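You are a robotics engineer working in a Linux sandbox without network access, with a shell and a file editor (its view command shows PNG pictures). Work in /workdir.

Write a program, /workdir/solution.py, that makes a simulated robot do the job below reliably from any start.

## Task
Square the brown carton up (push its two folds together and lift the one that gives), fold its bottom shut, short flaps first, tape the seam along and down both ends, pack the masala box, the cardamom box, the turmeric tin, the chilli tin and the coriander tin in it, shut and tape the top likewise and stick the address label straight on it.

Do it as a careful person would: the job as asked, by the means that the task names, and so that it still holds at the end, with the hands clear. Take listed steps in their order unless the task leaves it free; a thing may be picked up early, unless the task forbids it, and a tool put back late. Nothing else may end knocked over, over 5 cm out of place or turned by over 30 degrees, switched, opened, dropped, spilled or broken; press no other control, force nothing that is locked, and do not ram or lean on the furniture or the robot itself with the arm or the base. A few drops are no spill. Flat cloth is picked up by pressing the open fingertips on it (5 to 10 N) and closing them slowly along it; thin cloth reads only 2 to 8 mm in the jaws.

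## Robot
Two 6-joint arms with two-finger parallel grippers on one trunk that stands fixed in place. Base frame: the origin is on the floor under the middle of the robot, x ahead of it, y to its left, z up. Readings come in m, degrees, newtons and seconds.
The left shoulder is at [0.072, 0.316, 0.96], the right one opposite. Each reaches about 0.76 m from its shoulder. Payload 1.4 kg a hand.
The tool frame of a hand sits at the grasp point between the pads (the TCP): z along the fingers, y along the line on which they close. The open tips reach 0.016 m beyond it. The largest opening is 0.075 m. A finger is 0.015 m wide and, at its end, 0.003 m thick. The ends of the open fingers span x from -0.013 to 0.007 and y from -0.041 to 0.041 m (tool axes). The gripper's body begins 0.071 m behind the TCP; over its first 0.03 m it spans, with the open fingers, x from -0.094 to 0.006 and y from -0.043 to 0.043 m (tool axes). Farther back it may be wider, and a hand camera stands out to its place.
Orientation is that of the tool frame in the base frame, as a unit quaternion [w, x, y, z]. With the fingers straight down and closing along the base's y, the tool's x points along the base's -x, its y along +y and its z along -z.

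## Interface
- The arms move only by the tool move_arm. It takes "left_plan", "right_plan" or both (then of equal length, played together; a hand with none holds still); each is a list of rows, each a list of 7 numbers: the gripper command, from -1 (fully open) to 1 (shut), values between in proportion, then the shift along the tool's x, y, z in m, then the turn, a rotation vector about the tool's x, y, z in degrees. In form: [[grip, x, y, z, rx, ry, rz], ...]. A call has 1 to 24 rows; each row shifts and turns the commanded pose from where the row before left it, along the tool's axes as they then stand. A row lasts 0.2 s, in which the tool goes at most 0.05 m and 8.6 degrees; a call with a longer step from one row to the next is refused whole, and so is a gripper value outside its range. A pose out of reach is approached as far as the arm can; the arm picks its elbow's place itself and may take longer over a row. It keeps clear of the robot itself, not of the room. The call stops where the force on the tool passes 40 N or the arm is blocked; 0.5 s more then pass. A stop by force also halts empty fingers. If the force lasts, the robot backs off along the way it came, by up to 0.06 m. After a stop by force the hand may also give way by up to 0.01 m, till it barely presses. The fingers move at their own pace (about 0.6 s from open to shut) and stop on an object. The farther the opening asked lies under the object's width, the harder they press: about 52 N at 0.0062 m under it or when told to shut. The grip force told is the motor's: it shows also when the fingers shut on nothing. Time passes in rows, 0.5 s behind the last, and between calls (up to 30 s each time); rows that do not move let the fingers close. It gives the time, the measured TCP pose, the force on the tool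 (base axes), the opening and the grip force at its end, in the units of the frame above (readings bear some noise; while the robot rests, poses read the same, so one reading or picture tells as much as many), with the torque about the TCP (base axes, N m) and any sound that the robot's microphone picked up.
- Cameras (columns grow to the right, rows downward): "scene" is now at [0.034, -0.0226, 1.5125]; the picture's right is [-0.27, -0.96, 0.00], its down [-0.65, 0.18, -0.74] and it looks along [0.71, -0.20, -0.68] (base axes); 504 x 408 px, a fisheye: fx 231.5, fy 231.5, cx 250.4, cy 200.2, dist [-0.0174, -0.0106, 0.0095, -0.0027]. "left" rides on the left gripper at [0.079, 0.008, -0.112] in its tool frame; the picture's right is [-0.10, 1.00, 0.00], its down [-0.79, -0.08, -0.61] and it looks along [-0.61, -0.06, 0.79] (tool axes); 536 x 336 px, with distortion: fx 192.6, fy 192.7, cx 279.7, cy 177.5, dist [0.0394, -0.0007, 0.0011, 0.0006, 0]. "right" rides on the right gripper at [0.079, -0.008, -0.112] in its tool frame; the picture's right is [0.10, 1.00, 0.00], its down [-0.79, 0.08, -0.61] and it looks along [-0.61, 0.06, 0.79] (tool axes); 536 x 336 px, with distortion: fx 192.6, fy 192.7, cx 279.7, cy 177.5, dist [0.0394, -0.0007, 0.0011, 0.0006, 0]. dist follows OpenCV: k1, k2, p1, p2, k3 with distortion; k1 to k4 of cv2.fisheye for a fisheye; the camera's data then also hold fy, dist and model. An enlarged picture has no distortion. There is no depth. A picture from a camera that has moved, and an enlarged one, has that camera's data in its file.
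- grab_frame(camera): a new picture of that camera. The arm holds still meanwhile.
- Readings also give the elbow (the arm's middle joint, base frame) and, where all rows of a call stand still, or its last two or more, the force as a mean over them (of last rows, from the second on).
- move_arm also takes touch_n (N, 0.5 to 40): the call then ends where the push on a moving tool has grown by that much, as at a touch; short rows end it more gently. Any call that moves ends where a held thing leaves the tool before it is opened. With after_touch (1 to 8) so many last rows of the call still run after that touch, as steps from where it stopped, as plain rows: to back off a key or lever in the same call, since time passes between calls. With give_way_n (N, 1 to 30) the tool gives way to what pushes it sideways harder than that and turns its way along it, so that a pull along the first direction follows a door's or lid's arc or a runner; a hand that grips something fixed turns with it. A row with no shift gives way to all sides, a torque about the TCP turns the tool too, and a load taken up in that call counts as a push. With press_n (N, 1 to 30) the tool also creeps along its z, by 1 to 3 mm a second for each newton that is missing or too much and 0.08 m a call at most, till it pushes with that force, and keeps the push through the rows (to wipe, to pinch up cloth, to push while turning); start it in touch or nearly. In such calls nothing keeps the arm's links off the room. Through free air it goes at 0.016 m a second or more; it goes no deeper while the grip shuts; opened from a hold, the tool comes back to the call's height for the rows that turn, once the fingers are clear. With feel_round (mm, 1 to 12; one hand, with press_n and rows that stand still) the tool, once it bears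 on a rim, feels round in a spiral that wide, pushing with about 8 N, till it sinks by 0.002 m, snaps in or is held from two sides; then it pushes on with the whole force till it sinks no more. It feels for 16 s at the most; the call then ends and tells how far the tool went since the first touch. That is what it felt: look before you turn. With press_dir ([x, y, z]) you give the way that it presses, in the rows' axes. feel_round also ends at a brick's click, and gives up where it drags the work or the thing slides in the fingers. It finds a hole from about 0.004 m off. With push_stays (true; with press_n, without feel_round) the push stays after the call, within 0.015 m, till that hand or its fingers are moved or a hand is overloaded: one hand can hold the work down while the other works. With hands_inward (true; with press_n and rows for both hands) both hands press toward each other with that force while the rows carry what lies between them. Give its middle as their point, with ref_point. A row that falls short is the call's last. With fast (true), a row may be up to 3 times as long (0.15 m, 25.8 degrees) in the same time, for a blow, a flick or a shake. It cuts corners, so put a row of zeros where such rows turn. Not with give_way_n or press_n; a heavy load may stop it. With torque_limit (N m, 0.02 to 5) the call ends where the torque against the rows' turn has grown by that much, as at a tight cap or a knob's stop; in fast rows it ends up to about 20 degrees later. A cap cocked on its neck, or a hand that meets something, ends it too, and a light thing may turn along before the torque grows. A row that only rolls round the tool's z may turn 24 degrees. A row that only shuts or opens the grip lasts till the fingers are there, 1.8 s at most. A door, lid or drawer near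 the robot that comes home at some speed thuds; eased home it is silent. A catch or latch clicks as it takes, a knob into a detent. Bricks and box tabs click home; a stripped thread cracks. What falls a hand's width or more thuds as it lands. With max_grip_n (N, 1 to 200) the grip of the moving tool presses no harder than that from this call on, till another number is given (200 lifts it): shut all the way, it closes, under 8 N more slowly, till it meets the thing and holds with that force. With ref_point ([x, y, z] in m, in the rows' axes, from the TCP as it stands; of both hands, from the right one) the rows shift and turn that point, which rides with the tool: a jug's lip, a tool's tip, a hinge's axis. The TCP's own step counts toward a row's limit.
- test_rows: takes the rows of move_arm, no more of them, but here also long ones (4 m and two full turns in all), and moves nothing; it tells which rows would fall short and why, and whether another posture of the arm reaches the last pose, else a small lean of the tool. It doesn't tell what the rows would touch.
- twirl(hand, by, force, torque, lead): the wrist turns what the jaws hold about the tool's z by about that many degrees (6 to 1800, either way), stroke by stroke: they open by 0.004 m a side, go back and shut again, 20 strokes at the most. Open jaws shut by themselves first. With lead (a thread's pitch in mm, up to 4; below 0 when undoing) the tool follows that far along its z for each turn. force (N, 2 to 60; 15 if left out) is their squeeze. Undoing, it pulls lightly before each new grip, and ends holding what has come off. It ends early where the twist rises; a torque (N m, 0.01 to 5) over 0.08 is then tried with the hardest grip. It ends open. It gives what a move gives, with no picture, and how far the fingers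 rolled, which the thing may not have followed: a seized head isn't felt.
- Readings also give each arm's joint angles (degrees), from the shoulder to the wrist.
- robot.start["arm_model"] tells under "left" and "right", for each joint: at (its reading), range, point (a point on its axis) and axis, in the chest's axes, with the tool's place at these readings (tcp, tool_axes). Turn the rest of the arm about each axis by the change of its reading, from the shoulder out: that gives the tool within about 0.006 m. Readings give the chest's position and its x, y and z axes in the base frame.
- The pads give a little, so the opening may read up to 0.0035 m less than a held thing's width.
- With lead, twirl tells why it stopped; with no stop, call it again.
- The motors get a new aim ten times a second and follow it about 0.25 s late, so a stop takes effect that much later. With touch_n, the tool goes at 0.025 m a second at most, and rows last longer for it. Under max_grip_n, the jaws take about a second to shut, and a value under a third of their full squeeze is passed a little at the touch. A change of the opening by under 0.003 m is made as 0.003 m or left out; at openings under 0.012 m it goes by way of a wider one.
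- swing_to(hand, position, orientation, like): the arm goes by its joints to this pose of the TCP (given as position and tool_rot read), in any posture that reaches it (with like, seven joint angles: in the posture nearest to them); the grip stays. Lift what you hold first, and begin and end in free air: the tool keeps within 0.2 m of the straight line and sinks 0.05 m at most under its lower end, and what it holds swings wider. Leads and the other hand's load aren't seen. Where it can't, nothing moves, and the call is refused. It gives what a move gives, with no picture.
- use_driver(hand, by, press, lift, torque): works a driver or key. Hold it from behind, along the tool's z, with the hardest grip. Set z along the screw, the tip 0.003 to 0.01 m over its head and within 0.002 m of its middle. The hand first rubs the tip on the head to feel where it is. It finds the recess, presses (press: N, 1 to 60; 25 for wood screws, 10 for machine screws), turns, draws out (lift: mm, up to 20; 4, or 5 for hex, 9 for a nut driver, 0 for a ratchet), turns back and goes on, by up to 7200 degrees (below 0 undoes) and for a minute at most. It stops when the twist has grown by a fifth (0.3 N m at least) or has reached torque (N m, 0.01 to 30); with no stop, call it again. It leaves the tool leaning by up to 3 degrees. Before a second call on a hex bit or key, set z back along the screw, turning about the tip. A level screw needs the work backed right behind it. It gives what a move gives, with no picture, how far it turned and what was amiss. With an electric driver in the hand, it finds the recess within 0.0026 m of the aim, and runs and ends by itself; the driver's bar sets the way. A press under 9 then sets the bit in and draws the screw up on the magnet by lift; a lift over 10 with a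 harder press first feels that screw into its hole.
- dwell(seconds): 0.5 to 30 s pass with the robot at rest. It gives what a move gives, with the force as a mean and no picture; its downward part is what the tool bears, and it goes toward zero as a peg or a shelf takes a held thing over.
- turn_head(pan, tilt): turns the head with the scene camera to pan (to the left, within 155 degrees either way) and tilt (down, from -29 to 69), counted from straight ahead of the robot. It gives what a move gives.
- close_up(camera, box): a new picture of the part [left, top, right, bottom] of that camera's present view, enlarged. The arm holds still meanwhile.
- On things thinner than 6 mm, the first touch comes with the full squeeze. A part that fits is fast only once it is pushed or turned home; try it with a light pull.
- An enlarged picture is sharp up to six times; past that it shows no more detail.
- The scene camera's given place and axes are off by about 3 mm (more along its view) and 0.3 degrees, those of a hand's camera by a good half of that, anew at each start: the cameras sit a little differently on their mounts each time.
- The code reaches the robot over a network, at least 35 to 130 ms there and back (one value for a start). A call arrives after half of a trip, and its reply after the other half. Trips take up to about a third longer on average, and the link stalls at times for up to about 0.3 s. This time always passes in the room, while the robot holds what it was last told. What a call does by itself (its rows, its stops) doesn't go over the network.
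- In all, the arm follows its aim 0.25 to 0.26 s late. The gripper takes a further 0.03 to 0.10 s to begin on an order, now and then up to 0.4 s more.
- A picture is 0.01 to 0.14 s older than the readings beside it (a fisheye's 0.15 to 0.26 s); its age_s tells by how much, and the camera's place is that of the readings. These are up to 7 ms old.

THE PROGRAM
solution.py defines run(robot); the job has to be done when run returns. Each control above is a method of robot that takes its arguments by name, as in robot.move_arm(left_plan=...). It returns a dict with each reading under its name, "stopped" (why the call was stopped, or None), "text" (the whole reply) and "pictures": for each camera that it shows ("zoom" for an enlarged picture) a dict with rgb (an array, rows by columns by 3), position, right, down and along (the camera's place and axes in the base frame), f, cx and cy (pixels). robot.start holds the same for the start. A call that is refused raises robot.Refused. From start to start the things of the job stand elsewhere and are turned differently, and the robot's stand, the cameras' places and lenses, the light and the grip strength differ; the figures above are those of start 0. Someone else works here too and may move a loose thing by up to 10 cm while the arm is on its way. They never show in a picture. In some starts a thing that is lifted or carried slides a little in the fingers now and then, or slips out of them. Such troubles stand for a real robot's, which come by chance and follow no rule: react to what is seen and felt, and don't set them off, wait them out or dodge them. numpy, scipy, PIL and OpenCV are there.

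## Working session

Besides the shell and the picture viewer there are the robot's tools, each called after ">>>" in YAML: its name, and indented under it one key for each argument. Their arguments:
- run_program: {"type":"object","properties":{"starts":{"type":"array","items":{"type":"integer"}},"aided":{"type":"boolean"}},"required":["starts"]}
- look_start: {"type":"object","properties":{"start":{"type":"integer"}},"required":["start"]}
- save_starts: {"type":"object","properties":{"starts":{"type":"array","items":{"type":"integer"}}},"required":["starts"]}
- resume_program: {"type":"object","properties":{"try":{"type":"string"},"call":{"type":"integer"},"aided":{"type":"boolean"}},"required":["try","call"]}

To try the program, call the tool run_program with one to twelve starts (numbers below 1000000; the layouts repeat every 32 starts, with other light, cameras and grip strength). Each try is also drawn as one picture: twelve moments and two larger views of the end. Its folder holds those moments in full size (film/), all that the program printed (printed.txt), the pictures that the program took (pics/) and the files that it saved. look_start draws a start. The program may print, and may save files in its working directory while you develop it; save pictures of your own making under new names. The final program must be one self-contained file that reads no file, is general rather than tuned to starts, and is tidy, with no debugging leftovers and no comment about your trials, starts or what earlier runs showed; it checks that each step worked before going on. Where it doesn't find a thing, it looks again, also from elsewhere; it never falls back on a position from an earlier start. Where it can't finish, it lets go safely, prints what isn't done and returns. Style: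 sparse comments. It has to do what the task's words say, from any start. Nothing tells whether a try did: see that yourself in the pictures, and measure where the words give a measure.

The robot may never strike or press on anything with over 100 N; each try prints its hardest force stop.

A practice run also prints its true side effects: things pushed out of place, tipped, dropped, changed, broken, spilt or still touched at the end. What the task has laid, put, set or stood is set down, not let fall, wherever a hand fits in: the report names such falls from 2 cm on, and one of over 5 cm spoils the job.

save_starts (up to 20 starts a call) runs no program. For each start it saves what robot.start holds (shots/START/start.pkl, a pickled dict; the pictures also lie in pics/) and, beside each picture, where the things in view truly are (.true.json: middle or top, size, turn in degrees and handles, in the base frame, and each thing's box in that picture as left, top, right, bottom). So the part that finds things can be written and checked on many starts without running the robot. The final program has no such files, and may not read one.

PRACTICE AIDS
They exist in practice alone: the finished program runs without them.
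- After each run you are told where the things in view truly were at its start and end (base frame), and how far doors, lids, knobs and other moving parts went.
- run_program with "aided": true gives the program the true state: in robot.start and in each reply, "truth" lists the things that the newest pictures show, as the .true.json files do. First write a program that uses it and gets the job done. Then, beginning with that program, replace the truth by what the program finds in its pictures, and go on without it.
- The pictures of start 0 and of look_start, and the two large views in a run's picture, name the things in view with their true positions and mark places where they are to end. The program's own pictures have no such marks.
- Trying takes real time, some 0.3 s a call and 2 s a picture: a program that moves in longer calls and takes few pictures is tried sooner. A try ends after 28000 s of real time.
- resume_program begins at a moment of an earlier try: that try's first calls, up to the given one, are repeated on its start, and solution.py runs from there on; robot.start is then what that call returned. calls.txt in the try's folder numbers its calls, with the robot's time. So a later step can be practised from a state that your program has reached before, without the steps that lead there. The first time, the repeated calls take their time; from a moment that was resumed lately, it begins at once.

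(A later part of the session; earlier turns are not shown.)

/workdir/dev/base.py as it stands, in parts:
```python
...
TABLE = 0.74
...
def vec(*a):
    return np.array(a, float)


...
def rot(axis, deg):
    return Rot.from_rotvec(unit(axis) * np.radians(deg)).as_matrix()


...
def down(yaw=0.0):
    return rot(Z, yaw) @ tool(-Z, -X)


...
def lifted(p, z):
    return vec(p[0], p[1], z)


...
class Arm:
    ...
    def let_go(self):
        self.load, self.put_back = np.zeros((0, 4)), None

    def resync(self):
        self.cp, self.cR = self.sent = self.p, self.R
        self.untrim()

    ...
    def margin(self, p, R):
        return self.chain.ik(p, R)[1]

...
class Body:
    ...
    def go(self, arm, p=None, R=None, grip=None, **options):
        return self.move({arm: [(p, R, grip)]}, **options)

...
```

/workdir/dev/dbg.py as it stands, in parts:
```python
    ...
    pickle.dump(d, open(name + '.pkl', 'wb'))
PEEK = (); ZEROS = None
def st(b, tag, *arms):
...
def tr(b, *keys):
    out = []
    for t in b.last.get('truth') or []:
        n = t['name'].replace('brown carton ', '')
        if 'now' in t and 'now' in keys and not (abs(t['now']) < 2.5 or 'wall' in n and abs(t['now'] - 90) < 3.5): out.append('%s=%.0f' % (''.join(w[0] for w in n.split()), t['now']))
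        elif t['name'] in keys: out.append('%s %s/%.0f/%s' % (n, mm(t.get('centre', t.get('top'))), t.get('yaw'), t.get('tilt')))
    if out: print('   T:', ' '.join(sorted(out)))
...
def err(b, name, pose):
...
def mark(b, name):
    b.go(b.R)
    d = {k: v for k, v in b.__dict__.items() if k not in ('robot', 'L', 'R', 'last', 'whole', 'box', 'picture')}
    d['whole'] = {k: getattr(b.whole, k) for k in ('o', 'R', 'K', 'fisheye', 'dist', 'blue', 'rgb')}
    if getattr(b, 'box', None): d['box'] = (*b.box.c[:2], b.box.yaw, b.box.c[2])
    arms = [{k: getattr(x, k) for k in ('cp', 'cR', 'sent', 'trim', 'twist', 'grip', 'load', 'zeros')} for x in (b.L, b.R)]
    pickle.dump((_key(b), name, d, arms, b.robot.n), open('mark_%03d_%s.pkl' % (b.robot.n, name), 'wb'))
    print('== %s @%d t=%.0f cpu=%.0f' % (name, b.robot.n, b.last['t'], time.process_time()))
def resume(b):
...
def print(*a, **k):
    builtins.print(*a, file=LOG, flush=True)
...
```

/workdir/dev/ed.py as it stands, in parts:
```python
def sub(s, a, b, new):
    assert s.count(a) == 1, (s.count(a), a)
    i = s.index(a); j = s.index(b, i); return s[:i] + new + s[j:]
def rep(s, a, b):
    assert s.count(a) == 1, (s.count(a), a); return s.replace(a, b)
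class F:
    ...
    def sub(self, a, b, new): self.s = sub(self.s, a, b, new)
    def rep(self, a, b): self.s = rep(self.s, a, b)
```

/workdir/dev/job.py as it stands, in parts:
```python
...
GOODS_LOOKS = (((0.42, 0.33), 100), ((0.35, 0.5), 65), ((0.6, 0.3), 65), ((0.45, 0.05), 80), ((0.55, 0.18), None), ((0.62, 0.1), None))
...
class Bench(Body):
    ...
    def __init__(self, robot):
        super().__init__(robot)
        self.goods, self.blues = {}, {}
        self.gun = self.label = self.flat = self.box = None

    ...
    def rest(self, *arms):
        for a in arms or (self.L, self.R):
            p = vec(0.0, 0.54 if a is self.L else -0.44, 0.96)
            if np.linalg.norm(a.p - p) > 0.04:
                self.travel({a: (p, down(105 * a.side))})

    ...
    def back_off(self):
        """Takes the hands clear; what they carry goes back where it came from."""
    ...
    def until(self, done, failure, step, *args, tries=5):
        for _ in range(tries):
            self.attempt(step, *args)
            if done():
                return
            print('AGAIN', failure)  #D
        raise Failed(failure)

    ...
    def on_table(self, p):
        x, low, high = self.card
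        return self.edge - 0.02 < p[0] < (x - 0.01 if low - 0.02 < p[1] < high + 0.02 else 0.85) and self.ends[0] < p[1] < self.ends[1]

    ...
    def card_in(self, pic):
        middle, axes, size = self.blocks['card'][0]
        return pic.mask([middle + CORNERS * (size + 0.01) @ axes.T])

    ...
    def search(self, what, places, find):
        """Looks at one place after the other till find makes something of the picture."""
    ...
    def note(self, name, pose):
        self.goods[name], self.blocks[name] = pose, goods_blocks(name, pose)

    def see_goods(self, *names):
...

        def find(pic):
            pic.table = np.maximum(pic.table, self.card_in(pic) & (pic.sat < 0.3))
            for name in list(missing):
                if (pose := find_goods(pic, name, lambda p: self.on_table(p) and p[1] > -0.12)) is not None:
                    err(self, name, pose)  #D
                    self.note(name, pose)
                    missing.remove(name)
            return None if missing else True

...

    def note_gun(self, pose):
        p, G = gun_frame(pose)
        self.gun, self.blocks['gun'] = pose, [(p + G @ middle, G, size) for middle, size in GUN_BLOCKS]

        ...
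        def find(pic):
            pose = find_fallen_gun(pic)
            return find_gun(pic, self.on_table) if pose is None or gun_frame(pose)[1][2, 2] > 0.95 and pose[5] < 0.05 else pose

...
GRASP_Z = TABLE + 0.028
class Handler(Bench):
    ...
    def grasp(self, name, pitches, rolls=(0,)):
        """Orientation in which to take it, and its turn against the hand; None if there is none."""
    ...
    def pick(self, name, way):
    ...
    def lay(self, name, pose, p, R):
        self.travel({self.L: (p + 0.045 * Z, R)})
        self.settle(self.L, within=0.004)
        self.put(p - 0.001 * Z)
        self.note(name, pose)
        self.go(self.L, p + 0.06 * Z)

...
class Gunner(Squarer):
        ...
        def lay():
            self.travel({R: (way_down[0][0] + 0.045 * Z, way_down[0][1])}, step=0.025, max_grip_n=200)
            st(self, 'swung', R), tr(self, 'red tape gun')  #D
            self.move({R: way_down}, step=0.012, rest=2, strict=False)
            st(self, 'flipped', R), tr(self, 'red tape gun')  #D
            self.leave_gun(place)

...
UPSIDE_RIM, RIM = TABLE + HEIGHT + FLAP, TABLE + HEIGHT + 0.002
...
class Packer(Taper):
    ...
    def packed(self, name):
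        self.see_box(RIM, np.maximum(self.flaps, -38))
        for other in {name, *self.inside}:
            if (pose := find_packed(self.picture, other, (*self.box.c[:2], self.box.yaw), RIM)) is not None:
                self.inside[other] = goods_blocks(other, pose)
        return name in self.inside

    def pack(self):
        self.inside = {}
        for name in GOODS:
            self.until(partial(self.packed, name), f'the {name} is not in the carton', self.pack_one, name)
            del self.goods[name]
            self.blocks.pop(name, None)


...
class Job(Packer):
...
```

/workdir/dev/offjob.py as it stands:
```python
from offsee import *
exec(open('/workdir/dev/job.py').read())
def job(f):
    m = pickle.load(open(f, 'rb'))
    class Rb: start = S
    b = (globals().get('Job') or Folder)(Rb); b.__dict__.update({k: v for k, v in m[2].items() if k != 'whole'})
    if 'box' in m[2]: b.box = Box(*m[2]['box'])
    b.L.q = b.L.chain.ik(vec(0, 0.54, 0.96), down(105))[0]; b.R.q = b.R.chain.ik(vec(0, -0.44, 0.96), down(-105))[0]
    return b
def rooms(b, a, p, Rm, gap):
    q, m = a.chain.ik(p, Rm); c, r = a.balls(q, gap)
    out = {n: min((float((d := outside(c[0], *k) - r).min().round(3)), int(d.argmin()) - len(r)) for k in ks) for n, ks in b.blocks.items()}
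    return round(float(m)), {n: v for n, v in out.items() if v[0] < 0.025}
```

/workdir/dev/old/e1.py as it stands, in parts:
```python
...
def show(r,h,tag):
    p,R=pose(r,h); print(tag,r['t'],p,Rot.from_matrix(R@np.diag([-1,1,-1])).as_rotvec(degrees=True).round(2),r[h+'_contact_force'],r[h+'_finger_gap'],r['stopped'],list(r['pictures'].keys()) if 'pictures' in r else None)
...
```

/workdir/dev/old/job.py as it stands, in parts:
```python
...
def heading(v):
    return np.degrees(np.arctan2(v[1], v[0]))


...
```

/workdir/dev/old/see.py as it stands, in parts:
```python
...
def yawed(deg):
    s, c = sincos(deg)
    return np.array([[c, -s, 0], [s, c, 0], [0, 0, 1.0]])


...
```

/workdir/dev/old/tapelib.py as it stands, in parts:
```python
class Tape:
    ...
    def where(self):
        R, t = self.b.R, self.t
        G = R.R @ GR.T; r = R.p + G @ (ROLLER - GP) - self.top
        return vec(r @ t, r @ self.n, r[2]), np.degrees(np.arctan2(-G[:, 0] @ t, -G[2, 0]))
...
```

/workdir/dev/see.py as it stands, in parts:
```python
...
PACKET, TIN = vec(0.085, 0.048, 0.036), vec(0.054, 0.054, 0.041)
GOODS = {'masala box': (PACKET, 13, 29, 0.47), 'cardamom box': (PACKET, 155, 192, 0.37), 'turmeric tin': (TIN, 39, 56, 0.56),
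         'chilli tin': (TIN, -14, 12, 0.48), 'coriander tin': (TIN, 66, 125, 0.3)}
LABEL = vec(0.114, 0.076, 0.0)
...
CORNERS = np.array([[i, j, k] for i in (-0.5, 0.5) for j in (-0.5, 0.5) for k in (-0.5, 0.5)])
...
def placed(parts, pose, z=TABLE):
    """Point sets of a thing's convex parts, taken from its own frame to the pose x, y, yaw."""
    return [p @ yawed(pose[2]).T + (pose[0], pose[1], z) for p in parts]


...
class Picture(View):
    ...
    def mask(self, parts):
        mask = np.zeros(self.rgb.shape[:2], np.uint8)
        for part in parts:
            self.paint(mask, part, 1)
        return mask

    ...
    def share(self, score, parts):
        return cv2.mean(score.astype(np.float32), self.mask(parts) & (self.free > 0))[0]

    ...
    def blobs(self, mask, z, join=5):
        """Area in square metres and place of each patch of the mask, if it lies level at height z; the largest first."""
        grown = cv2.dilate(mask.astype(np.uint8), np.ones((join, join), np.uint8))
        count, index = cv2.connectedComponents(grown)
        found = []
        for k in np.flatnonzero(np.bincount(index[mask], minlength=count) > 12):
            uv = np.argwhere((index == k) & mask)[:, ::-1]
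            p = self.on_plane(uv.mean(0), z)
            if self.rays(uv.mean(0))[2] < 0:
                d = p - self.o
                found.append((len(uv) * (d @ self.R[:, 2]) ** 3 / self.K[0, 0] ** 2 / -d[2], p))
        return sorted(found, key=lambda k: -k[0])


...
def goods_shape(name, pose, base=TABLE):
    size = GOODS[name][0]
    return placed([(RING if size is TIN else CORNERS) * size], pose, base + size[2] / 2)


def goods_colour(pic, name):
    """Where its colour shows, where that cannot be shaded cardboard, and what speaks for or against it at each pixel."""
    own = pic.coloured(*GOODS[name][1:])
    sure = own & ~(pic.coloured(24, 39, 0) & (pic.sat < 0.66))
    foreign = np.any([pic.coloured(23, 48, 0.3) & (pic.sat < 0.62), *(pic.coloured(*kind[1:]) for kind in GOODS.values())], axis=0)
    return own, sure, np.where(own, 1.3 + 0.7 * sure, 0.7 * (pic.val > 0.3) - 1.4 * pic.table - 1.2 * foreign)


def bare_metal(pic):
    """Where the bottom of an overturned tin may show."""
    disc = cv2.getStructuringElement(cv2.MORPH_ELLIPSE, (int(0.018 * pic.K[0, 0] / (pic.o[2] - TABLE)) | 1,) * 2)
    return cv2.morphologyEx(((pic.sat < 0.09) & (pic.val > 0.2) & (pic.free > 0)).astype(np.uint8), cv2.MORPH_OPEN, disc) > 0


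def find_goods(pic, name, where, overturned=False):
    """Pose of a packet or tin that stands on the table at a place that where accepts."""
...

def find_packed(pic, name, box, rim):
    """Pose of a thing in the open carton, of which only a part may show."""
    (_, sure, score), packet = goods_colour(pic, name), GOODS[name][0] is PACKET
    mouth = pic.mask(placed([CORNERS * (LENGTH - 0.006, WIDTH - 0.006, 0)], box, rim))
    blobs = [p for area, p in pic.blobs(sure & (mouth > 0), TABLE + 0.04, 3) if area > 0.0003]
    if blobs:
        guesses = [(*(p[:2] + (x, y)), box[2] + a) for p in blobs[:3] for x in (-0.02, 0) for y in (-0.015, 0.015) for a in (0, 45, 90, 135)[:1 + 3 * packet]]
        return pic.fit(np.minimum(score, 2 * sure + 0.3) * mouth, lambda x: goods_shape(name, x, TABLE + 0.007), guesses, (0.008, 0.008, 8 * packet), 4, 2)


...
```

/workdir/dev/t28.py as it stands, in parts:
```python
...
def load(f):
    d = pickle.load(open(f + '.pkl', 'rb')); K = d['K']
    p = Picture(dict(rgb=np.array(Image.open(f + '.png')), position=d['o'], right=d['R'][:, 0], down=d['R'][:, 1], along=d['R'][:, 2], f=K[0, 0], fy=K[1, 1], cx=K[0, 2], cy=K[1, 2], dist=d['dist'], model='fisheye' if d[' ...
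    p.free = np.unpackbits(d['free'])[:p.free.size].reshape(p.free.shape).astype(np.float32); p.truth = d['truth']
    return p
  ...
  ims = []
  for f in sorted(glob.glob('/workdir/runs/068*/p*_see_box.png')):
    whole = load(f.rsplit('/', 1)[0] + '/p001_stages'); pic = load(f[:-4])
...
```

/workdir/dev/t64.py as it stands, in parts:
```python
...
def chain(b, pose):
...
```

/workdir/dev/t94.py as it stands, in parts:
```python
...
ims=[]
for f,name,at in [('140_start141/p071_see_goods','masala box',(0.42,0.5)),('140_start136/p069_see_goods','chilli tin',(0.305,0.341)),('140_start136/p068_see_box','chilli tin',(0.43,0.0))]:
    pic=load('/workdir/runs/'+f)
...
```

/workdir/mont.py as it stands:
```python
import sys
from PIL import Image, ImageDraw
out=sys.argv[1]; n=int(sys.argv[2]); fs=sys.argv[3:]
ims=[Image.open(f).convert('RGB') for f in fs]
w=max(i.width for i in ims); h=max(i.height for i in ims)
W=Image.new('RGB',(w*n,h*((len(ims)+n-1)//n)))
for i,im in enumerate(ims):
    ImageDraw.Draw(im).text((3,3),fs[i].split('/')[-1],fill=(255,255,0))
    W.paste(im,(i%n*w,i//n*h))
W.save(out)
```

```bash
cd /workdir/dev; python3 - <<'EOF'
from ed import *
with F('see.py') as f:
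    f.rep('''def find_packed(pic, name, box, rim):
    """Pose of a thing in the open carton, of which only a part may show."""
    (_, sure, score), packet = goods_colour(pic, name), GOODS[name][0] is PACKET
''','''def find_packed(pic, name, box, rim, overturned):
    """Pose of a thing in the open carton, of which only a part may show."""
    (_, sure, score), packet = goods_colour(pic, name), GOODS[name][0] is PACKET
    sure = sure | bare_metal(pic) if overturned else sure
''')
with F('job.py') as f:
    f.rep('''        self.goods, self.blues = {}, {}
''','''        self.goods, self.overturned, self.blues = {}, {}, {}
''')
    f.sub('''        def find(pic):
            pic.table = np.maximum''','''    def note_gun''','''        def find(pic, overturned=False):
            pic.table = np.maximum(pic.table, self.card_in(pic) & (pic.sat < 0.3))
            for name in list(missing):
                tin = GOODS[name][0] is TIN
                if (pose := find_goods(pic, name, lambda p: self.on_table(p) and p[1] > -0.12, overturned and tin)) is not None:
                    err(self, name, pose)  #D
                    self.note(name, pose)
                    self.overturned[name] = tin and pic.share(bare_metal(pic), goods_shape(name, pose)) > 0.3
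                    if self.overturned[name]: print('POSTURE overturned', name)  #D
                    missing.remove(name)
            return None if missing else True

        try:
            self.search('one of the goods', GOODS_LOOKS, find)
        except Failed:
            self.search('one of the goods', GOODS_LOOKS, partial(find, overturned=True))

''')
    f.rep("self.box.yaw), RIM)) is not None:","self.box.yaw), RIM, self.overturned[other])) is not None:")
EOF
sed -n 230,256p job.py; cat ed.py; cat > t96.py <<'EOF'
from t28 import *
for f in ['140_start136/p069_see_goods','140_start136/p070_see_goods','140_start136/p071_see_goods','140_start136/p073_peer','140_start136/p066_see_goods','140_start141/p071_see_goods']:
    pic=load('/workdir/runs/'+f)
    p=find_goods(pic,'chilli tin',lambda p:0.2<p[0]<0.7 and -0.12<p[1]<0.65,True)
    print(f,p,p is not None and pic.share(bare_metal(pic),goods_shape('chilli tin',p)), [(round(a,4),p.round(2)) for a,p in pic.blobs(bare_metal(pic),0.77,9) if a<0.009])
# bare metal inside open cartons
import re
n=0
for f in sorted(glob.glob('/workdir/runs/1[34]*/p*_sight_held.png')):
    g=re.sub(r'p(\d+)_sight_held',lambda m:'p%03d_see_box'%(int(m.group(1))+1),f)
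    try: pic=load(g[:-4])
    except Exception: continue
    n+=1
    b=[(round(a,4),p.round(2)) for a,p in pic.blobs(bare_metal(pic)&(pic.mask(placed([CORNERS*(0.2,0.14,0)],(0.433,0.012,150),0.841))>0),0.78,3) if a>0.0003]
    if b: print(g[14:],b)
print(n)
EOF
python3 t96.py | cut -c1-200 | tail -40
```

```text
    def note(self, name, pose):
        self.goods[name], self.blocks[name] = pose, goods_blocks(name, pose)

    def see_goods(self, *names):
        missing = list(names)

        def find(pic, overturned=False):
            pic.table = np.maximum(pic.table, self.card_in(pic) & (pic.sat < 0.3))
            for name in list(missing):
                tin = GOODS[name][0] is TIN
                if (pose := find_goods(pic, name, lambda p: self.on_table(p) and p[1] > -0.12, overturned and tin)) is not None:
                    err(self, name, pose)  #D
                    self.note(name, pose)
                    self.overturned[name] = tin and pic.share(bare_metal(pic), goods_shape(name, pose)) > 0.3
                    if self.overturned[name]: print('POSTURE overturned', name)  #D
                    missing.remove(name)
            return None if missing else True

        try:
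            self.search('one of the goods', GOODS_LOOKS, find)
        except Failed:
            self.search('one of the goods', GOODS_LOOKS, partial(find, overturned=True))

    def note_gun(self, pose):
        p, G = gun_frame(pose)
        self.gun, self.blocks['gun'] = pose, [(p + G @ middle, G, size) for middle, size in GUN_BLOCKS]

def sub(s, a, b, new):
    assert s.count(a) == 1, (s.count(a), a)
    i = s.index(a); j = s.index(b, i); return s[:i] + new + s[j:]
def rep(s, a, b):
    assert s.count(a) == 1, (s.count(a), a); return s.replace(a, b)
class F:
    def __init__(self, name): self.name = name
    def __enter__(self): self.s = open(self.name).read(); return self
    def __exit__(self, t, *a):
        if t is None: open(self.name, 'w').write(self.s)
    def sub(self, a, b, new): self.s = sub(self.s, a, b, new)
    def rep(self, a, b): self.s = rep(self.s, a, b)
140_start136/p069_see_goods [0.307 0.345 0.   ] 0.5658324265505985 [(np.float64(0.0021), array([0.31, 0.35, 0.77])), (np.float64(0.0004), array([-0.03,  0.64,  0.77]))]
140_start136/p070_see_goods [0.307 0.344 0.   ] 0.5875776397515529 [(np.float64(0.0022), array([0.31, 0.35, 0.77])), (np.float64(0.001), array([0.81, 0.31, 0.77]))]
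140_start136/p071_see_goods [0.302 0.341 0.   ] 0.7938508064516129 [(np.float64(0.0062), array([1.07, 0.05, 0.77])), (np.float64(0.0023), array([0.79, 0.05, 0.77])), (np.float64(0.0019), array([0.31, 
140_start136/p073_peer [0.302 0.345 0.   ] 0.9542036910457964 [(np.float64(0.0018), array([0.31, 0.34, 0.77]))]
140_start136/p066_see_goods None False [(np.float64(0.0006), array([-0.03,  0.65,  0.77])), (np.float64(0.0001), array([-0.03,  0.71,  0.77]))]
140_start141/p071_see_goods None False []
156
```

```bash
cd /workdir/dev; ./upto pack; cat e1.py
```

```text
ALL = ['survey', 'square', 'park_gun', 'stand_tube', 'crease_flaps', 'shut_short', 'shut_bottom', 'tape_seam', 'turn_over', 'spread_flaps', 'pack', 'shut_top', 'tape_seam2', 'return_gun', 'turn_box', 'take_label', 'stick_label']
def run(robot):
    stages(Job(robot), ALL, LAST)
```

>>> resume_program:
  try: "140_start136"
  call: 429
  aided: true

```text
start 136: the program ran to its end; ended at 1134 s after 106 calls; force stops 0; side effects: none; picture: runs/141_start136/film.png
truly, at the start (base frame, m): brown carton middle [0.387, 0.043, 0.742], turned -80.0 degrees; masala box middle [0.401, 0.398, 0.758], turned -156.0 degrees; brown carton inside top [0.343, 0.035, 0.818], turned -80.0 degrees; cardamom box middle [0.584, 0.302, 0.758], turned 114.0 degrees; turmeric tin middle [0.489, 0.234, 0.76], turned -144.0 degrees; chilli tin middle [0.385, 0.303, 0.76], turned -52.0 degrees; coriander tin middle [0.598, 0.011, 0.76], turned -5.0 degrees; address label middle [0.361, -0.486, 0.815], turned -98.0 degrees; label feeder middle [0.386, -0.49, 0.777], turned -98.0 degrees; red tape gun middle [0.438, -0.331, 0.769], turned 2.0 degrees; brown carton right bottom flap middle [0.335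, -0.154, 0.744], turned to -0.0 degrees (shut 90.0, open 0.0); brown carton back bottom flap middle [0.325, -0.12, 0.751], turned to 0.0 degrees (shut 90.0, open 0.0); brown carton right wall middle [0.419, -0.14, 0.744], turned to 2.0 degrees (shut 90.0, open 0.0); brown carton back wall middle [0.413, -0.105, 0.751], turned to 178.0 degrees (shut 90.0, open 0.0); brown carton back top flap middle [0.5, -0.089, 0.751], turned to 0.0 degrees (shut 90.0, open 0.0)
truly, at the end (base frame, m): brown carton middle [0.484, 0.048, 0.792], turned -39.0 degrees; masala box middle [0.463, -0.067, 0.765], turned 147.0 degrees; brown carton inside top [0.436, -0.012, 0.748], turned -39.0 degrees; cardamom box middle [0.505, -0.016, 0.765], turned 142.0 degrees; turmeric tin middle [0.348, 0.001, 0.768], turned -158.0 degrees; chilli tin middle [0.393, 0.063, 0.768], turned -95.0 degrees; coriander tin middle [0.417, -0.002, 0.767], turned -17.0 degrees; address label middle [0.361, -0.486, 0.815], turned -98.0 degrees; label feeder middle [0.386, -0.49, 0.777], turned -98.0 degrees
truly, parts that move: brown carton right bottom flap turns from 90 (shut) to 0 (open) degrees: -0 at the start, -0.2 to 172 on the way, 90 at the end; brown carton back bottom flap turns from 90 (shut) to 0 (open) degrees: 0 at the start, -27.1 to 90.4 on the way, 90.2 at the end; brown carton right wall turns from 90 (shut) to 0 (open) degrees: 2 at the start, 2 to 135 on the way, 87.4 at the end; brown carton back wall turns from 90 (shut) to 0 (open) degrees: 178 at the start, 45 to 178 on the way, 92.6 at the end; brown carton back top flap turns from 90 (shut) to 0 (open) degrees: 0 at the start, -81.5 to 1.6 on the way, -41.2 at the end; brown carton left bottom flap turns from 90 (shut)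 to 0 (open) degrees: 0 at the start, -0.7 to 172 on the way, 90 at the end; brown carton front bottom flap turns from 90 (shut) to 0 (open) degrees: 0 at the start, -4 to 90.5 on the way, 90.3 at the end; brown carton left wall turns from 90 (shut) to 0 (open) degrees: 2 at the start, 2 to 135 on the way, 87.4 at the end
```

```bash
cd /workdir; ./lg2 141 136 "slot turmeric" 40 xxx | cut -c1-150; ls runs/141_start136/*.png | tail -8; f=$(ls runs/141_start136/*see_box.png | tail -1); python3 mont.py /tmp/m.png 2 $f runs/140_start134/film.png; python3 -c "
from PIL import Image; print(Image.open('/workdir/runs/140_start134/film.png').size)"; ls runs/140_start134/film
```

```text
slot turmeric tin 74,-33 60
hover turmeric tin 4 3 5 0
 grip l t1037 412,511,769 e 1,1,1 F 0,0,1 gap 52.2
held 10,0 9,-2,-11
 put l t1052 349,26,788 e -7,5,15 F 0,3,22 gap 52.2
 inside turmeric tin 3,6,2 40 0
seen box 428,-9 141,0,-38,-36,-42,-43 err 2,-2 0.4 90
slot chilli tin 74,33 5
hover chilli tin 4 2 5 0
 grip l t1073 294,453,766 e 1,1,-2 F -1,-1,2 gap 52.2
held 13,0 16,-2,-9
 put l t1087 393,60,788 e -8,5,15 F -1,-2,29 gap 50.0
 inside chilli tin 6,-2,2 -56 0
seen box 438,-14 141,0,-40,-33,-43,-43 err 2,-3 0.4 90
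slot coriander tin 22,0 5
hover coriander tin 16 5 7 0
 grip l t1106 335,570,767 e 3,4,-1 F -1,-1,2 gap 49.8
held 15,0 17,-3,-11
 put l t1123 429,-7,783 e -4,2,6 F -1,0,3 gap 49.0
 inside coriander tin -1,-5,1 22 6
seen box 438,-17 142,0,-42,-30,-49,-40 err 2,-5 0.6 90
== pack @535 t=1134 cpu=15
runs/141_start136/p014_see_goods.png
runs/141_start136/p015_pick.png
runs/141_start136/p016_sight_held.png
runs/141_start136/p017_see_box.png
runs/141_start136/p018_see_goods.png
runs/141_start136/p019_pick.png
runs/141_start136/p020_sight_held.png
runs/141_start136/p021_see_box.png
(1280, 1000)
00_0s.png
01_56s.png
02_91s.png
03_153s.png
04_239s.png
05_335s.png
06_522s.png
07_682s.png
08_847s.png
09_1046s.png
10_1226s.png
11_1507s.png
```

```bash
cd /workdir/dev; sed -n '/^def stages/,$p' dbg.py | head -50; cat mk.sh; sed -n '486,512p' ../runs/140_start136/calls.txt | cut -c1-80
```

```text
def stages(b, names, last=None):
    done = resume(b)
    for name in names[names.index(done) + 1 if done else 0:]:
        try: getattr(b, name.rstrip('0123456789'))()
        except (Failed, Upset) as e:
            builtins.print('FAILED', name, e); print('FAILED', name, e); b.look(vec(0.42, 0, 0.8), 110); tr(b, 'now', 'brown carton'); return
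        mark(b, name)
        if name == last: return
#!/bin/bash
cd /workdir/dev; cat base.py see.py job.py dbg.py "$@" > /workdir/solution.py; python3 -m py_compile /workdir/solution.py; python3 -m pyflakes /workdir/solution.py 2>/dev/null
486 1050.0 s move_arm
487 1056.0 s move_arm
488 1056.2 s close_up
489 1057.1 s close_up
490 1060.9 s move_arm
491 1062.0 s move_arm
492 1062.1 s grab_frame
493 1065.1 s move_arm
494 1067.0 s move_arm
495 1068.1 s move_arm
496 1072.5 s move_arm
497 1073.5 s move_arm
498 1077.0 s move_arm
499 1077.1 s close_up
500 1078.1 s close_up
501 1078.4 s close_up
502 1078.8 s close_up
503 1079.1 s close_up
504 1083.6 s move_arm
505 1084.9 s move_arm
506 1085.0 s grab_frame
507 1089.6 s move_arm
508 1094.1 s move_arm
509 1095.4 s move_arm
510 1095.5 s grab_frame
511 1100.2 s move_arm
512 1100.3 s close_up
```

```bash
cd /workdir/dev; sed -n '/^def mark/,/^def stages/p' dbg.py
```

```text
def mark(b, name):
    b.go(b.R)
    d = {k: v for k, v in b.__dict__.items() if k not in ('robot', 'L', 'R', 'last', 'whole', 'box', 'picture')}
    d['whole'] = {k: getattr(b.whole, k) for k in ('o', 'R', 'K', 'fisheye', 'dist', 'blue', 'rgb')}
    if getattr(b, 'box', None): d['box'] = (*b.box.c[:2], b.box.yaw, b.box.c[2])
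    arms = [{k: getattr(x, k) for k in ('cp', 'cR', 'sent', 'trim', 'twist', 'grip', 'load', 'zeros')} for x in (b.L, b.R)]
    pickle.dump((_key(b), name, d, arms, b.robot.n), open('mark_%03d_%s.pkl' % (b.robot.n, name), 'wb'))
    print('== %s @%d t=%.0f cpu=%.0f' % (name, b.robot.n, b.last['t'], time.process_time()))
def resume(b):
    b.robot = Counted(b.robot)
    if b.last['t'] < 0.5: return None
    best = min(((np.abs(m[0] - _key(b)).sum(), i, m) for i, m in enumerate(pickle.load(open(f, 'rb')) for f in sorted(glob.glob('/workdir/runs/*/mark_*.pkl'))[::-1][:500])), key=lambda k: (round(k[0], 3), k[1]))
    _, name, d, arms, b.robot.n = best[2]
    w = Picture.__new__(Picture); w.__dict__.update(d['whole']); d['whole'] = w
    if 'box' in d: d['box'] = Box(*d['box'])
    d['blocks']['trunk'] = b.blocks['trunk']
    if 'box' in d and d['box'].c[2] < 0.87: d['box'].c[2] = RIM
    b.__dict__.update(d); b.note_card(*b.card)
    for x, s in zip((b.L, b.R), arms):
        x.__dict__.update(s)
        if 'zeros' in s: x.rezero(x.zeros); x.read(b.last)
        elif ZEROS: x.rezero(np.radians(ZEROS[x.name])); x.read(b.last); x.cp, x.cR = x.sent = x.truly(*x.sent)
    print('resumed after', name, round(best[0], 4))
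    if name in ('crease_flaps', 'shut_short', 'spread_flaps'):
        b.see_box(b.box.c[2], tuple(b.flaps)); b.true_tube(tuple(b.flaps))
    return name
import builtins
LOG = open('log.txt', 'w')
def print(*a, **k):
    builtins.print(*a, file=LOG, flush=True)
def stages(b, names, last=None):
```

```bash
cd /workdir/dev; python3 - <<'EOF'
from ed import *
with F('dbg.py') as f:
    f.rep("for f in sorted(glob.glob('/workdir/runs/*/mark_*.pkl'))","for f in sorted(glob.glob(MARK))")
    f.rep("PEEK = (); ZEROS = None","PEEK = (); ZEROS = None; MARK = '/workdir/runs/*/mark_*.pkl'")
    f.rep("    print('resumed after', name","    if '*' not in MARK: b.L.resync(); b.R.resync()\n    print('resumed after', name")
EOF
cat > e11.py <<'EOF'
MARK = '/workdir/runs/140_start136/mark_429_spread_flaps.pkl'
def run(robot):
    b = Job(robot); resume(b); b.inside = {}
    for n in list(GOODS)[:3]:
        b.overturned[n] = False; print(n, b.packed(n)); del b.goods[n], b.blocks[n]
    for name in list(GOODS)[3:]:
        b.until(partial(b.packed, name), f'the {name} is not in the carton', b.pack_one, name)
        del b.goods[name]; b.blocks.pop(name, None)
    print('done', b.overturned)
EOF
./mk.sh e11.py
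```

```text
(no output)
```

>>> resume_program:
  try: "140_start136"
  call: 498
  aided: true

```text
start 136: the program crashed; ended at 1549 s after 225 calls; force stops 0; side effects: chilli tin on the floor; chilli tin was dropped, not set down; chilli tin was let fall 95 cm into its place; picture: runs/142_start136/film.png
truly, at the start (base frame, m): brown carton middle [0.387, 0.043, 0.742], turned -80.0 degrees; masala box middle [0.401, 0.398, 0.758], turned -156.0 degrees; brown carton inside top [0.343, 0.035, 0.818], turned -80.0 degrees; cardamom box middle [0.584, 0.302, 0.758], turned 114.0 degrees; turmeric tin middle [0.489, 0.234, 0.76], turned -144.0 degrees; chilli tin middle [0.385, 0.303, 0.76], turned -52.0 degrees; coriander tin middle [0.598, 0.011, 0.76], turned -5.0 degrees; address label middle [0.361, -0.486, 0.815], turned -98.0 degrees; label feeder middle [0.386, -0.49, 0.777], turned -98.0 degrees; red tape gun middle [0.438, -0.331, 0.769], turned 2.0 degrees; brown carton right bottom flap middle [0.335, -0.154, 0.744], turned to -0.0 degrees (shut 90.0, open 0.0); brown carton back bottom flap middle [0.325, -0.12, 0.751], turned to 0.0 degrees (shut 90.0, open 0.0); brown carton right wall middle [0.419, -0.14, 0.744], turned to 2.0 degrees (shut 90.0, open 0.0); brown carton back wall middle [0.413, -0.105, 0.751], turned to 178.0 degrees (shut 90.0, open 0.0); brown carton back top flap middle [0.5, -0.089, 0.751], turned to 0.0 degrees (shut 90.0, open 0.0)
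truly, at the end (base frame, m): brown carton middle [0.505, 0.045, 0.792], turned -34.0 degrees; masala box middle [0.497, -0.07, 0.765], turned 152.0 degrees; brown carton inside top [0.462, -0.018, 0.748], turned -34.0 degrees; cardamom box middle [0.528, -0.013, 0.765], turned 151.0 degrees; turmeric tin middle [0.38, 0.002, 0.768], turned -167.0 degrees; coriander tin middle [0.333, 0.557, 0.76], turned 69.0 degrees; address label middle [0.361, -0.486, 0.815], turned -98.0 degrees; label feeder middle [0.386, -0.49, 0.777], turned -98.0 degrees
truly, parts that move: brown carton right bottom flap turns from 90 (shut) to 0 (open) degrees: -0 at the start, -0 to 91.7 on the way, 90 at the end; brown carton back bottom flap turns from 90 (shut) to 0 (open) degrees: 0 at the start, 0 to 90.3 on the way, 90.3 at the end; brown carton right wall turns from 90 (shut) to 0 (open) degrees: 2 at the start, 2 to 87.4 on the way, 87.4 at the end; brown carton back wall turns from 90 (shut) to 0 (open) degrees: 178 at the start, 92.6 to 178 on the way, 92.6 at the end; brown carton back top flap turns from 90 (shut) to 0 (open) degrees: 0 at the start, -41.6 to 0 on the way, -41.5 at the end; brown carton front top flap turns from 90 (shut) to 0 (open) degrees: -38.6 at the start, -38.6 to -38.4 on the way, -38.4 at the end; brown carton left top flap turns from 90 (shut) to 0 (open) degrees: -35.9 at the start, -48.6 to -35.7 on the way, -35.9 at the end; brown carton left wall turns from 90 (shut) to 0 (open) degrees: 87.4 at the start, 87.4 to 87.4 on the way, 87.4 at the end
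Traceback (most recent call last):
  File "solution.py", line 2798, in run
    b.until(partial(b.packed, name), f'the {name} is not in the carton', b.pack_one, name)
    ~~~~~~~^^^^^^^^^^^^^^^^^^^^^^^^^^^^^^^^^^^^^^^^^^^^^^^^^^^^^^^^^^^^^^^^^^^^^^^^^^^^^^^
  File "solution.py", line 1066, in until
    raise Failed(failure)
<run_path>.Failed: the chilli tin is not in the carton
```

```bash
cd /workdir; ./lg2 142 136 . 40 xxx | cut -c1-150;  f=$(ls runs/142_start136/*see_box.png | tail -1); python3 mont.py /tmp/m.png 2 $f
```

```text
resumed after spread_flaps 0.3225
seen box 433,-11 146,0,-40,-33,-44,-42 err 2,-4 1.1 90
 [t=1082.1] heard: thud
 both l t1091 476,52,903 e 0,0,0 F -3,2,0 
 both r t1091 391,-77,903 e 1,-2,0 F 0,0,1 
 T: bc 475,55/-35 btf=-41 ftf=-38 ltf=-36 rtf=-36
UPSET shear_back a flap was missed
seen box 434,-12 146,0,-40,-32,-44,-42 err 3,-4 1.1 90
 both l t1120 476,51,904 e 0,0,1 F -2,1,1 
 both r t1120 394,-75,903 e 2,0,0 F -1,0,1 
 T: bc 475,55/-35 btf=-41 ftf=-38 ltf=-36 rtf=-36
UPSET shear_back a flap was missed
seen box 433,-12 146,0,-40,-33,-46,-42 err 2,-4 1.0 90
 both l t1149 477,48,904 e 1,-3,1 F -2,2,0 
 both r t1149 391,-71,902 e 0,4,-1 F 0,0,1 
 T: bc 475,55/-35 btf=-41 ftf=-38 ltf=-36 rtf=-36
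UPSET shear_back a flap was missed
seen box 434,-12 146,0,-40,-32,-46,-42 err 3,-4 0.9 90
 both l t1178 476,52,902 e 0,1,-1 F -4,3,-1 
 both r t1178 393,-77,903 e 2,-2,0 F 0,1,1 
 T: bc 475,55/-35 btf=-41 ftf=-38 ltf=-36 rtf=-36
UPSET shear_back a flap was missed
seen box 434,-12 146,0,-40,-32,-46,-42 err 3,-4 0.9 90
 both l t1207 476,49,903 e 0,-2,0 F -4,3,0 
 both r t1207 389,-76,903 e -2,-1,0 F 0,1,1 
 T: bc 475,55/-35 btf=-41 ftf=-38 ltf=-36 rtf=-36
UPSET shear_back a flap was missed
seen box 433,-12 146,0,-40,-33,-46,-42 err 2,-4 1.0 90
 both l t1236 478,52,903 e 2,1,0 F 0,1,0 
 both r t1236 388,-75,901 e -3,-1,-2 F 0,1,1 
 T: bc 475,55/-35 btf=-42 ftf=-38 ltf=-36 rtf=-36
UPSET shear_back a flap was missed
seen box 433,-12 146,0,-39,-32,-46,-42 err 2,-4 1.1 90
seen box 434,-10 146,0,-40,-34,-42,-43 err 2,-3 0.9 90
masala box True
seen box 433,-11 146,0,-39,-33,-46,-42 err 2,-4 1.1 90
cardamom box True
seen box 434,-13 146,0,-40,-30,-48,-42 err 2,-5 1.3 90
turmeric tin True
slot chilli tin 74,33 6
```

View /tmp/m.png

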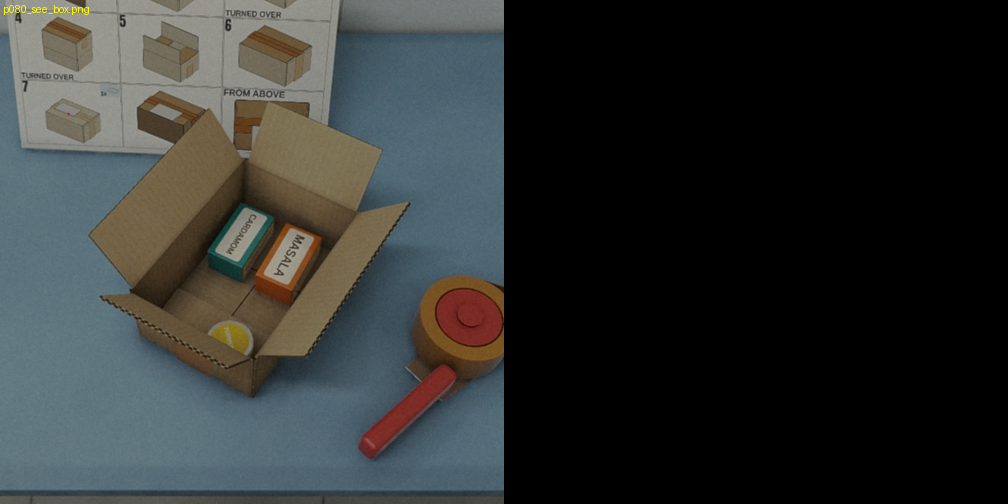

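```bash
cd /workdir; ./lg2 142 136 "slot chilli" 16 xxx | cut -c1-150; ls runs/142_start136/*.png | sed -n '10,26p' | xargs -n1 basename | tr '\n' ' '; head -5 runs/142_start136/calls.txt; python3 mont.py /tmp/m.png 3 runs/142_start136/film/00*.png runs/142_start136/p018*.png runs/142_start136/p02[2-5]*.png
```

```text
slot chilli tin 74,33 6
seen chilli tin 211,4 0 err 178,-527 -43.0 
 TIGHT route left [ 0.063 -0.052 -0.052] pick
hover chilli tin 0 -10 13 0
 [t=1301.4] left hand out of reach, approached as far as the arm can: row 2 (row 2: the arm would meet the robot's body; short by 0.009 m and 0.0 degr
UPSET pack_one left hand out of reach, approached as far as the arm can
seen box 466,-22 147,0,-42,-29,-44,-43 err 4,-3 0.5 90
AGAIN the chilli tin is not in the carton
slot chilli tin 74,33 9
seen chilli tin 211,10 0 err 178,-521 -43.0 
 TIGHT route left [ 0.057 -0.033 -0.033] pick
hover chilli tin 0 -12 14 0
 [t=1360.7] left hand out of reach, approached as far as the arm can: row 2 (row 2: the arm would meet the robot's body; short by 0.011 m and 0.0 degr
UPSET pack_one left hand out of reach, approached as far as the arm can
seen box 464,-21 147,0,-40,-33,-42,-43 err 2,-2 0.5 90
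AGAIN the chilli tin is not in the carton
p009_see_box.png p010_see_box.png p011_see_goods.png p012_see_goods.png p013_see_goods.png p014_see_goods.png p015_peer.png p016_peer.png p017_see_goods.png p018_see_goods.png p019_see_goods.png p020_see_goods.png p021_peer.png p022_peer.png p023_pick.png p024_see_box.png p025_see_goods.png 1 1.3 s turn_head
2 4.8 s move_arm
3 8.3 s move_arm
4 11.6 s move_arm
5 11.7 s grab_frame
```

View /tmp/m.png

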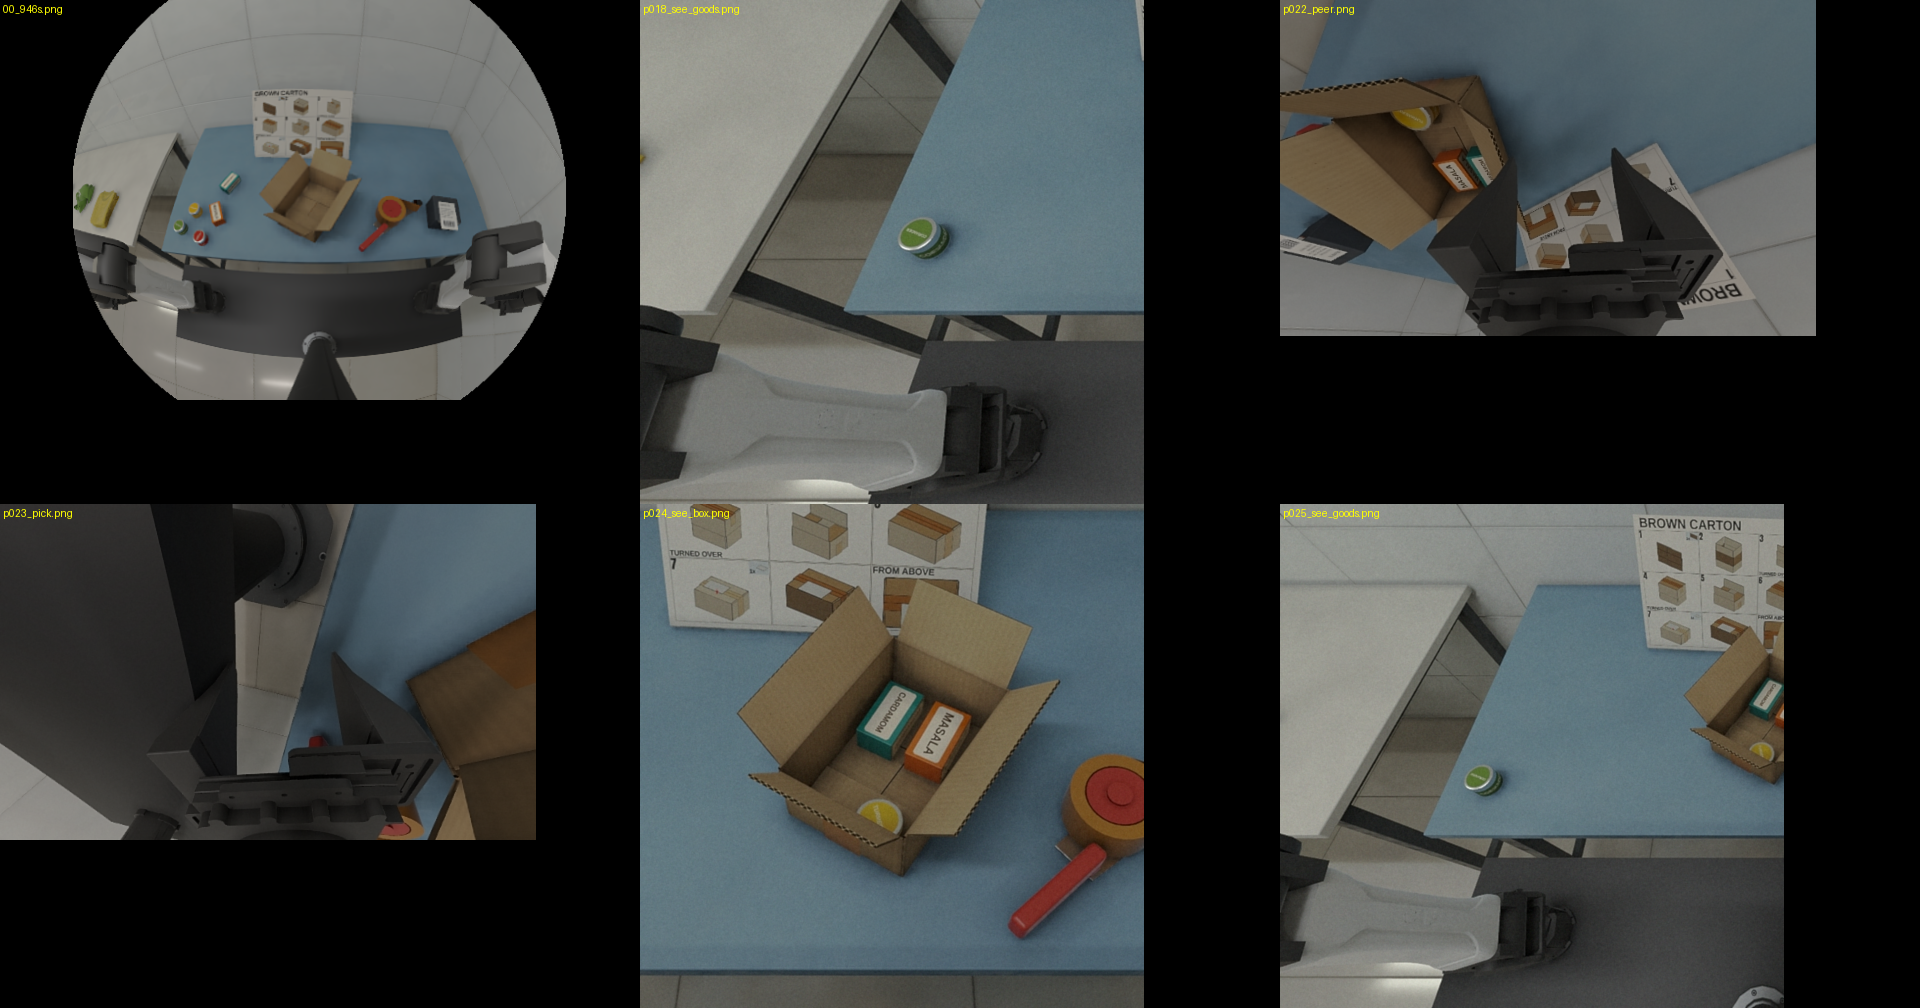

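```bash
cd /workdir/dev; python3 - <<'EOF'
from ed import *
with F('see.py') as f:
    f.rep('''    found = []
    for area, p in [k for k in pic.blobs(bare_metal(pic) if overturned else own, TABLE + 0.025, 9) if 0.0002 < k[0] < 0.009 and where(k[1])][:4]:
''','''    (shows, least, most), found = (bare_metal(pic), 0.0013, 0.003) if overturned else (own, 0.0002, 0.009), []
    for p in [p for area, p in pic.blobs(shows, TABLE + 0.025, 9) if least < area < most and where(p)][:4]:
''')
with F('job.py') as f:
    f.rep("GOODS_LOOKS, partial(find, overturned=True))","GOODS_LOOKS[:4], partial(find, overturned=True))")
with F('dbg.py') as f:
    f.rep("('crease_flaps', 'shut_short', 'spread_flaps')","('crease_flaps', 'shut_short')")
EOF
cat > t97.py <<'EOF'
from offjob import *
b=job('/workdir/runs/140_start136/mark_429_spread_flaps.pkl')
for x,y in ((0.28,0.3),(0.32,0.3),(0.41,0.51)):
    p=vec(x,y,GRASP_Z); h=heading(p-b.L.chain.base)
    print(x,y,[(a,round(float(b.L.margin(p,yawed(h)@rot(Y,-a)@down())))) for a in (-40,-30,-20,-10,50,60,70)])
EOF
python3 t97.py
```

```text
0.28 0.3 [(-40, 19), (-30, 30), (-20, 41), (-10, 49), (50, -9), (60, -68), (70, -156)]
0.32 0.3 [(-40, 11), (-30, 23), (-20, 35), (-10, 44), (50, 0), (60, -21), (70, -63)]
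0.41 0.51 [(-40, -25), (-30, -18), (-20, -3), (-10, 16), (50, 35), (60, 25), (70, 1)]
```

```bash
cd /workdir/dev; cat > e11.py <<'EOF'
def run(robot):
    b = Job(robot); resume(b); L = b.L
    def Rat(p, a): return yawed(heading(p - L.chain.base)) @ rot(Y, -a) @ down()
    def carry(name, a, to, c):
        b.see_goods(name); p = lifted(b.goods[name], GRASP_Z); to = vec(*to, GRASP_Z + 0.003)
        b.pick(name, (Rat(p, a), a)); b.lay(name, vec(*to[:2], 0), to, Rat(to, c)); b.rest(); tr(b, name)
    carry('turmeric tin', 55, (0.31, 0.3), -35)
    carry('turmeric tin', 5, (0.41, 0.51), 5)
    carry('turmeric tin', 55, (0.31, 0.26), -35)
    carry('chilli tin', 5, (0.41, 0.51), 5)
    carry('chilli tin', 55, (0.32, 0.37), -35)
    b.see_goods('cardamom box'); way = b.grasp('cardamom box', (20, 16, 24)); b.pick('cardamom box', way)
    ax = yawed(b.goods['cardamom box'][2]) @ X
    b.go(L, L.cp + 0.01 * Z, rot(ax, 58) @ L.cR, strict=False); b.go(L, L.cp - 0.03 * Z, strict=False); L.let_go(); b.go(L, grip=-1, strict=False); b.go(L, L.cp - 0.06 * L.cR[:, 2] + 0.02 * Z, strict=False); b.back_off()
    b.see_goods(*GOODS); tr(b, *GOODS)
    mark(b, 'spread_flaps')
    try: b.pack()
    except Failed as e: print('FAILED', e)
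    print('done', b.overturned)
EOF
./mk.sh e11.py
```

```text
(no output)
```

>>> resume_program:
  try: "140_start136"
  call: 429
  aided: true

```text
start 136: the program crashed; ended at 959 s after 7 calls; force stops 0; side effects: chilli tin is still touched; picture: runs/143_start136/film.png
truly, at the start (base frame, m): brown carton middle [0.387, 0.043, 0.742], turned -80.0 degrees; masala box middle [0.401, 0.398, 0.758], turned -156.0 degrees; brown carton inside top [0.343, 0.035, 0.818], turned -80.0 degrees; cardamom box middle [0.584, 0.302, 0.758], turned 114.0 degrees; turmeric tin middle [0.489, 0.234, 0.76], turned -144.0 degrees; chilli tin middle [0.385, 0.303, 0.76], turned -52.0 degrees; coriander tin middle [0.598, 0.011, 0.76], turned -5.0 degrees; address label middle [0.361, -0.486, 0.815], turned -98.0 degrees; label feeder middle [0.386, -0.49, 0.777], turned -98.0 degrees; red tape gun middle [0.438, -0.331, 0.769], turned 2.0 degrees; brown carton right bottom flap middle [0.335, -0.154, 0.744], turned to -0.0 degrees (shut 90.0, open 0.0); brown carton back bottom flap middle [0.325, -0.12, 0.751], turned to 0.0 degrees (shut 90.0, open 0.0); brown carton right wall middle [0.419, -0.14, 0.744], turned to 2.0 degrees (shut 90.0, open 0.0); brown carton back wall middle [0.413, -0.105, 0.751], turned to 178.0 degrees (shut 90.0, open 0.0); brown carton back top flap middle [0.5, -0.089, 0.751], turned to 0.0 degrees (shut 90.0, open 0.0)
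truly, at the end (base frame, m): brown carton middle [0.468, 0.094, 0.792], turned -30.0 degrees; masala box middle [0.401, 0.398, 0.758], turned -156.0 degrees; brown carton inside top [0.429, 0.028, 0.748], turned -30.0 degrees; cardamom box middle [0.548, 0.373, 0.758], turned 149.0 degrees; turmeric tin middle [0.412, 0.504, 0.76], turned -101.0 degrees; chilli tin middle [0.294, 0.447, 0.76], turned -21.0 degrees; coriander tin middle [0.333, 0.557, 0.76], turned 69.0 degrees; address label middle [0.361, -0.486, 0.815], turned -98.0 degrees; brown carton front top flap middle [0.48, 0.115, 0.873], turned to -38.6 degrees (shut 90.0, open 0.0); label feeder middle [0.386, -0.49, 0.777], turned -98.0 degrees; brown carton left wall middle [0.335, 0.083, 0.792], turned to 87.4 degrees (shut 90.0, open 0.0); brown carton left top flap middle [0.316, 0.094, 0.87], turned to -35.9 degrees (shut 90.0, open 0.0); brown carton left bottom flap middle [0.369, 0.065, 0.747], turned to 92.5 degrees (shut 90.0, open 0.0); brown carton front bottom flap middle [0.449, 0.061, 0.742], turned to 90.3 degrees (shut 90.0, open 0.0)
truly, parts that move: brown carton right bottom flap turns from 90 (shut) to 0 (open) degrees: -0 at the start, -0 to -0 on the way, -0 at the end; brown carton back bottom flap turns from 90 (shut) to 0 (open) degrees: 0 at the start, 0 to 0 on the way, 0 at the end; brown carton right wall turns from 90 (shut) to 0 (open) degrees: 2 at the start, 2 to 2 on the way, 2 at the end; brown carton back wall turns from 90 (shut) to 0 (open) degrees: 178 at the start, 178 to 178 on the way, 178 at the end; brown carton back top flap turns from 90 (shut) to 0 (open) degrees: 0 at the start, 0 to 0 on the way, 0 at the end; brown carton front top flap turns from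 90 (shut) to 0 (open) degrees: -38.6 at the start, -38.6 to -38.6 on the way, -38.6 at the end; brown carton left top flap turns from 90 (shut) to 0 (open) degrees: -35.9 at the start, -35.9 to -35.9 on the way, -35.9 at the end; brown carton left wall turns from 90 (shut) to 0 (open) degrees: 87.4 at the start, 87.4 to 87.4 on the way, 87.4 at the end
Traceback (most recent call last):
  File "solution.py", line 2798, in run
    carry('turmeric tin', 55, (0.31, 0.3), -35)
    ~~~~~^^^^^^^^^^^^^^^^^^^^^^^^^^^^^^^^^^^^^^
  File "solution.py", line 2797, in carry
    b.pick(name, (Rat(p, a), a)); b.lay(name, vec(*to[:2], 0), to, Rat(to, c)); b.rest(); tr(b, name)
    ~~~~~~^^^^^^^^^^^^^^^^^^^^^^
  File "solution.py", line 1257, in pick
    self.go(L, aim, step=0.014, touch_n=24)
    ~~~~~~~^^^^^^^^^^^^^^^^^^^^^^^^^^^^^^^^
  File "solution.py", line 370, in go
    return self.move({arm: [(p, R, grip)]}, **options)
           ~~~~~~~~~^^^^^^^^^^^^^^^^^^^^^^^^^^^^^^^^^^
  File "solution.py", line 267, in move
    raise Upset(why)
<run_path>.Upset: stopped in row 4 (left hand): the force on the tool changed by as much as was asked; the commanded pose now lies on the row's line, as far along as the tool got
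```

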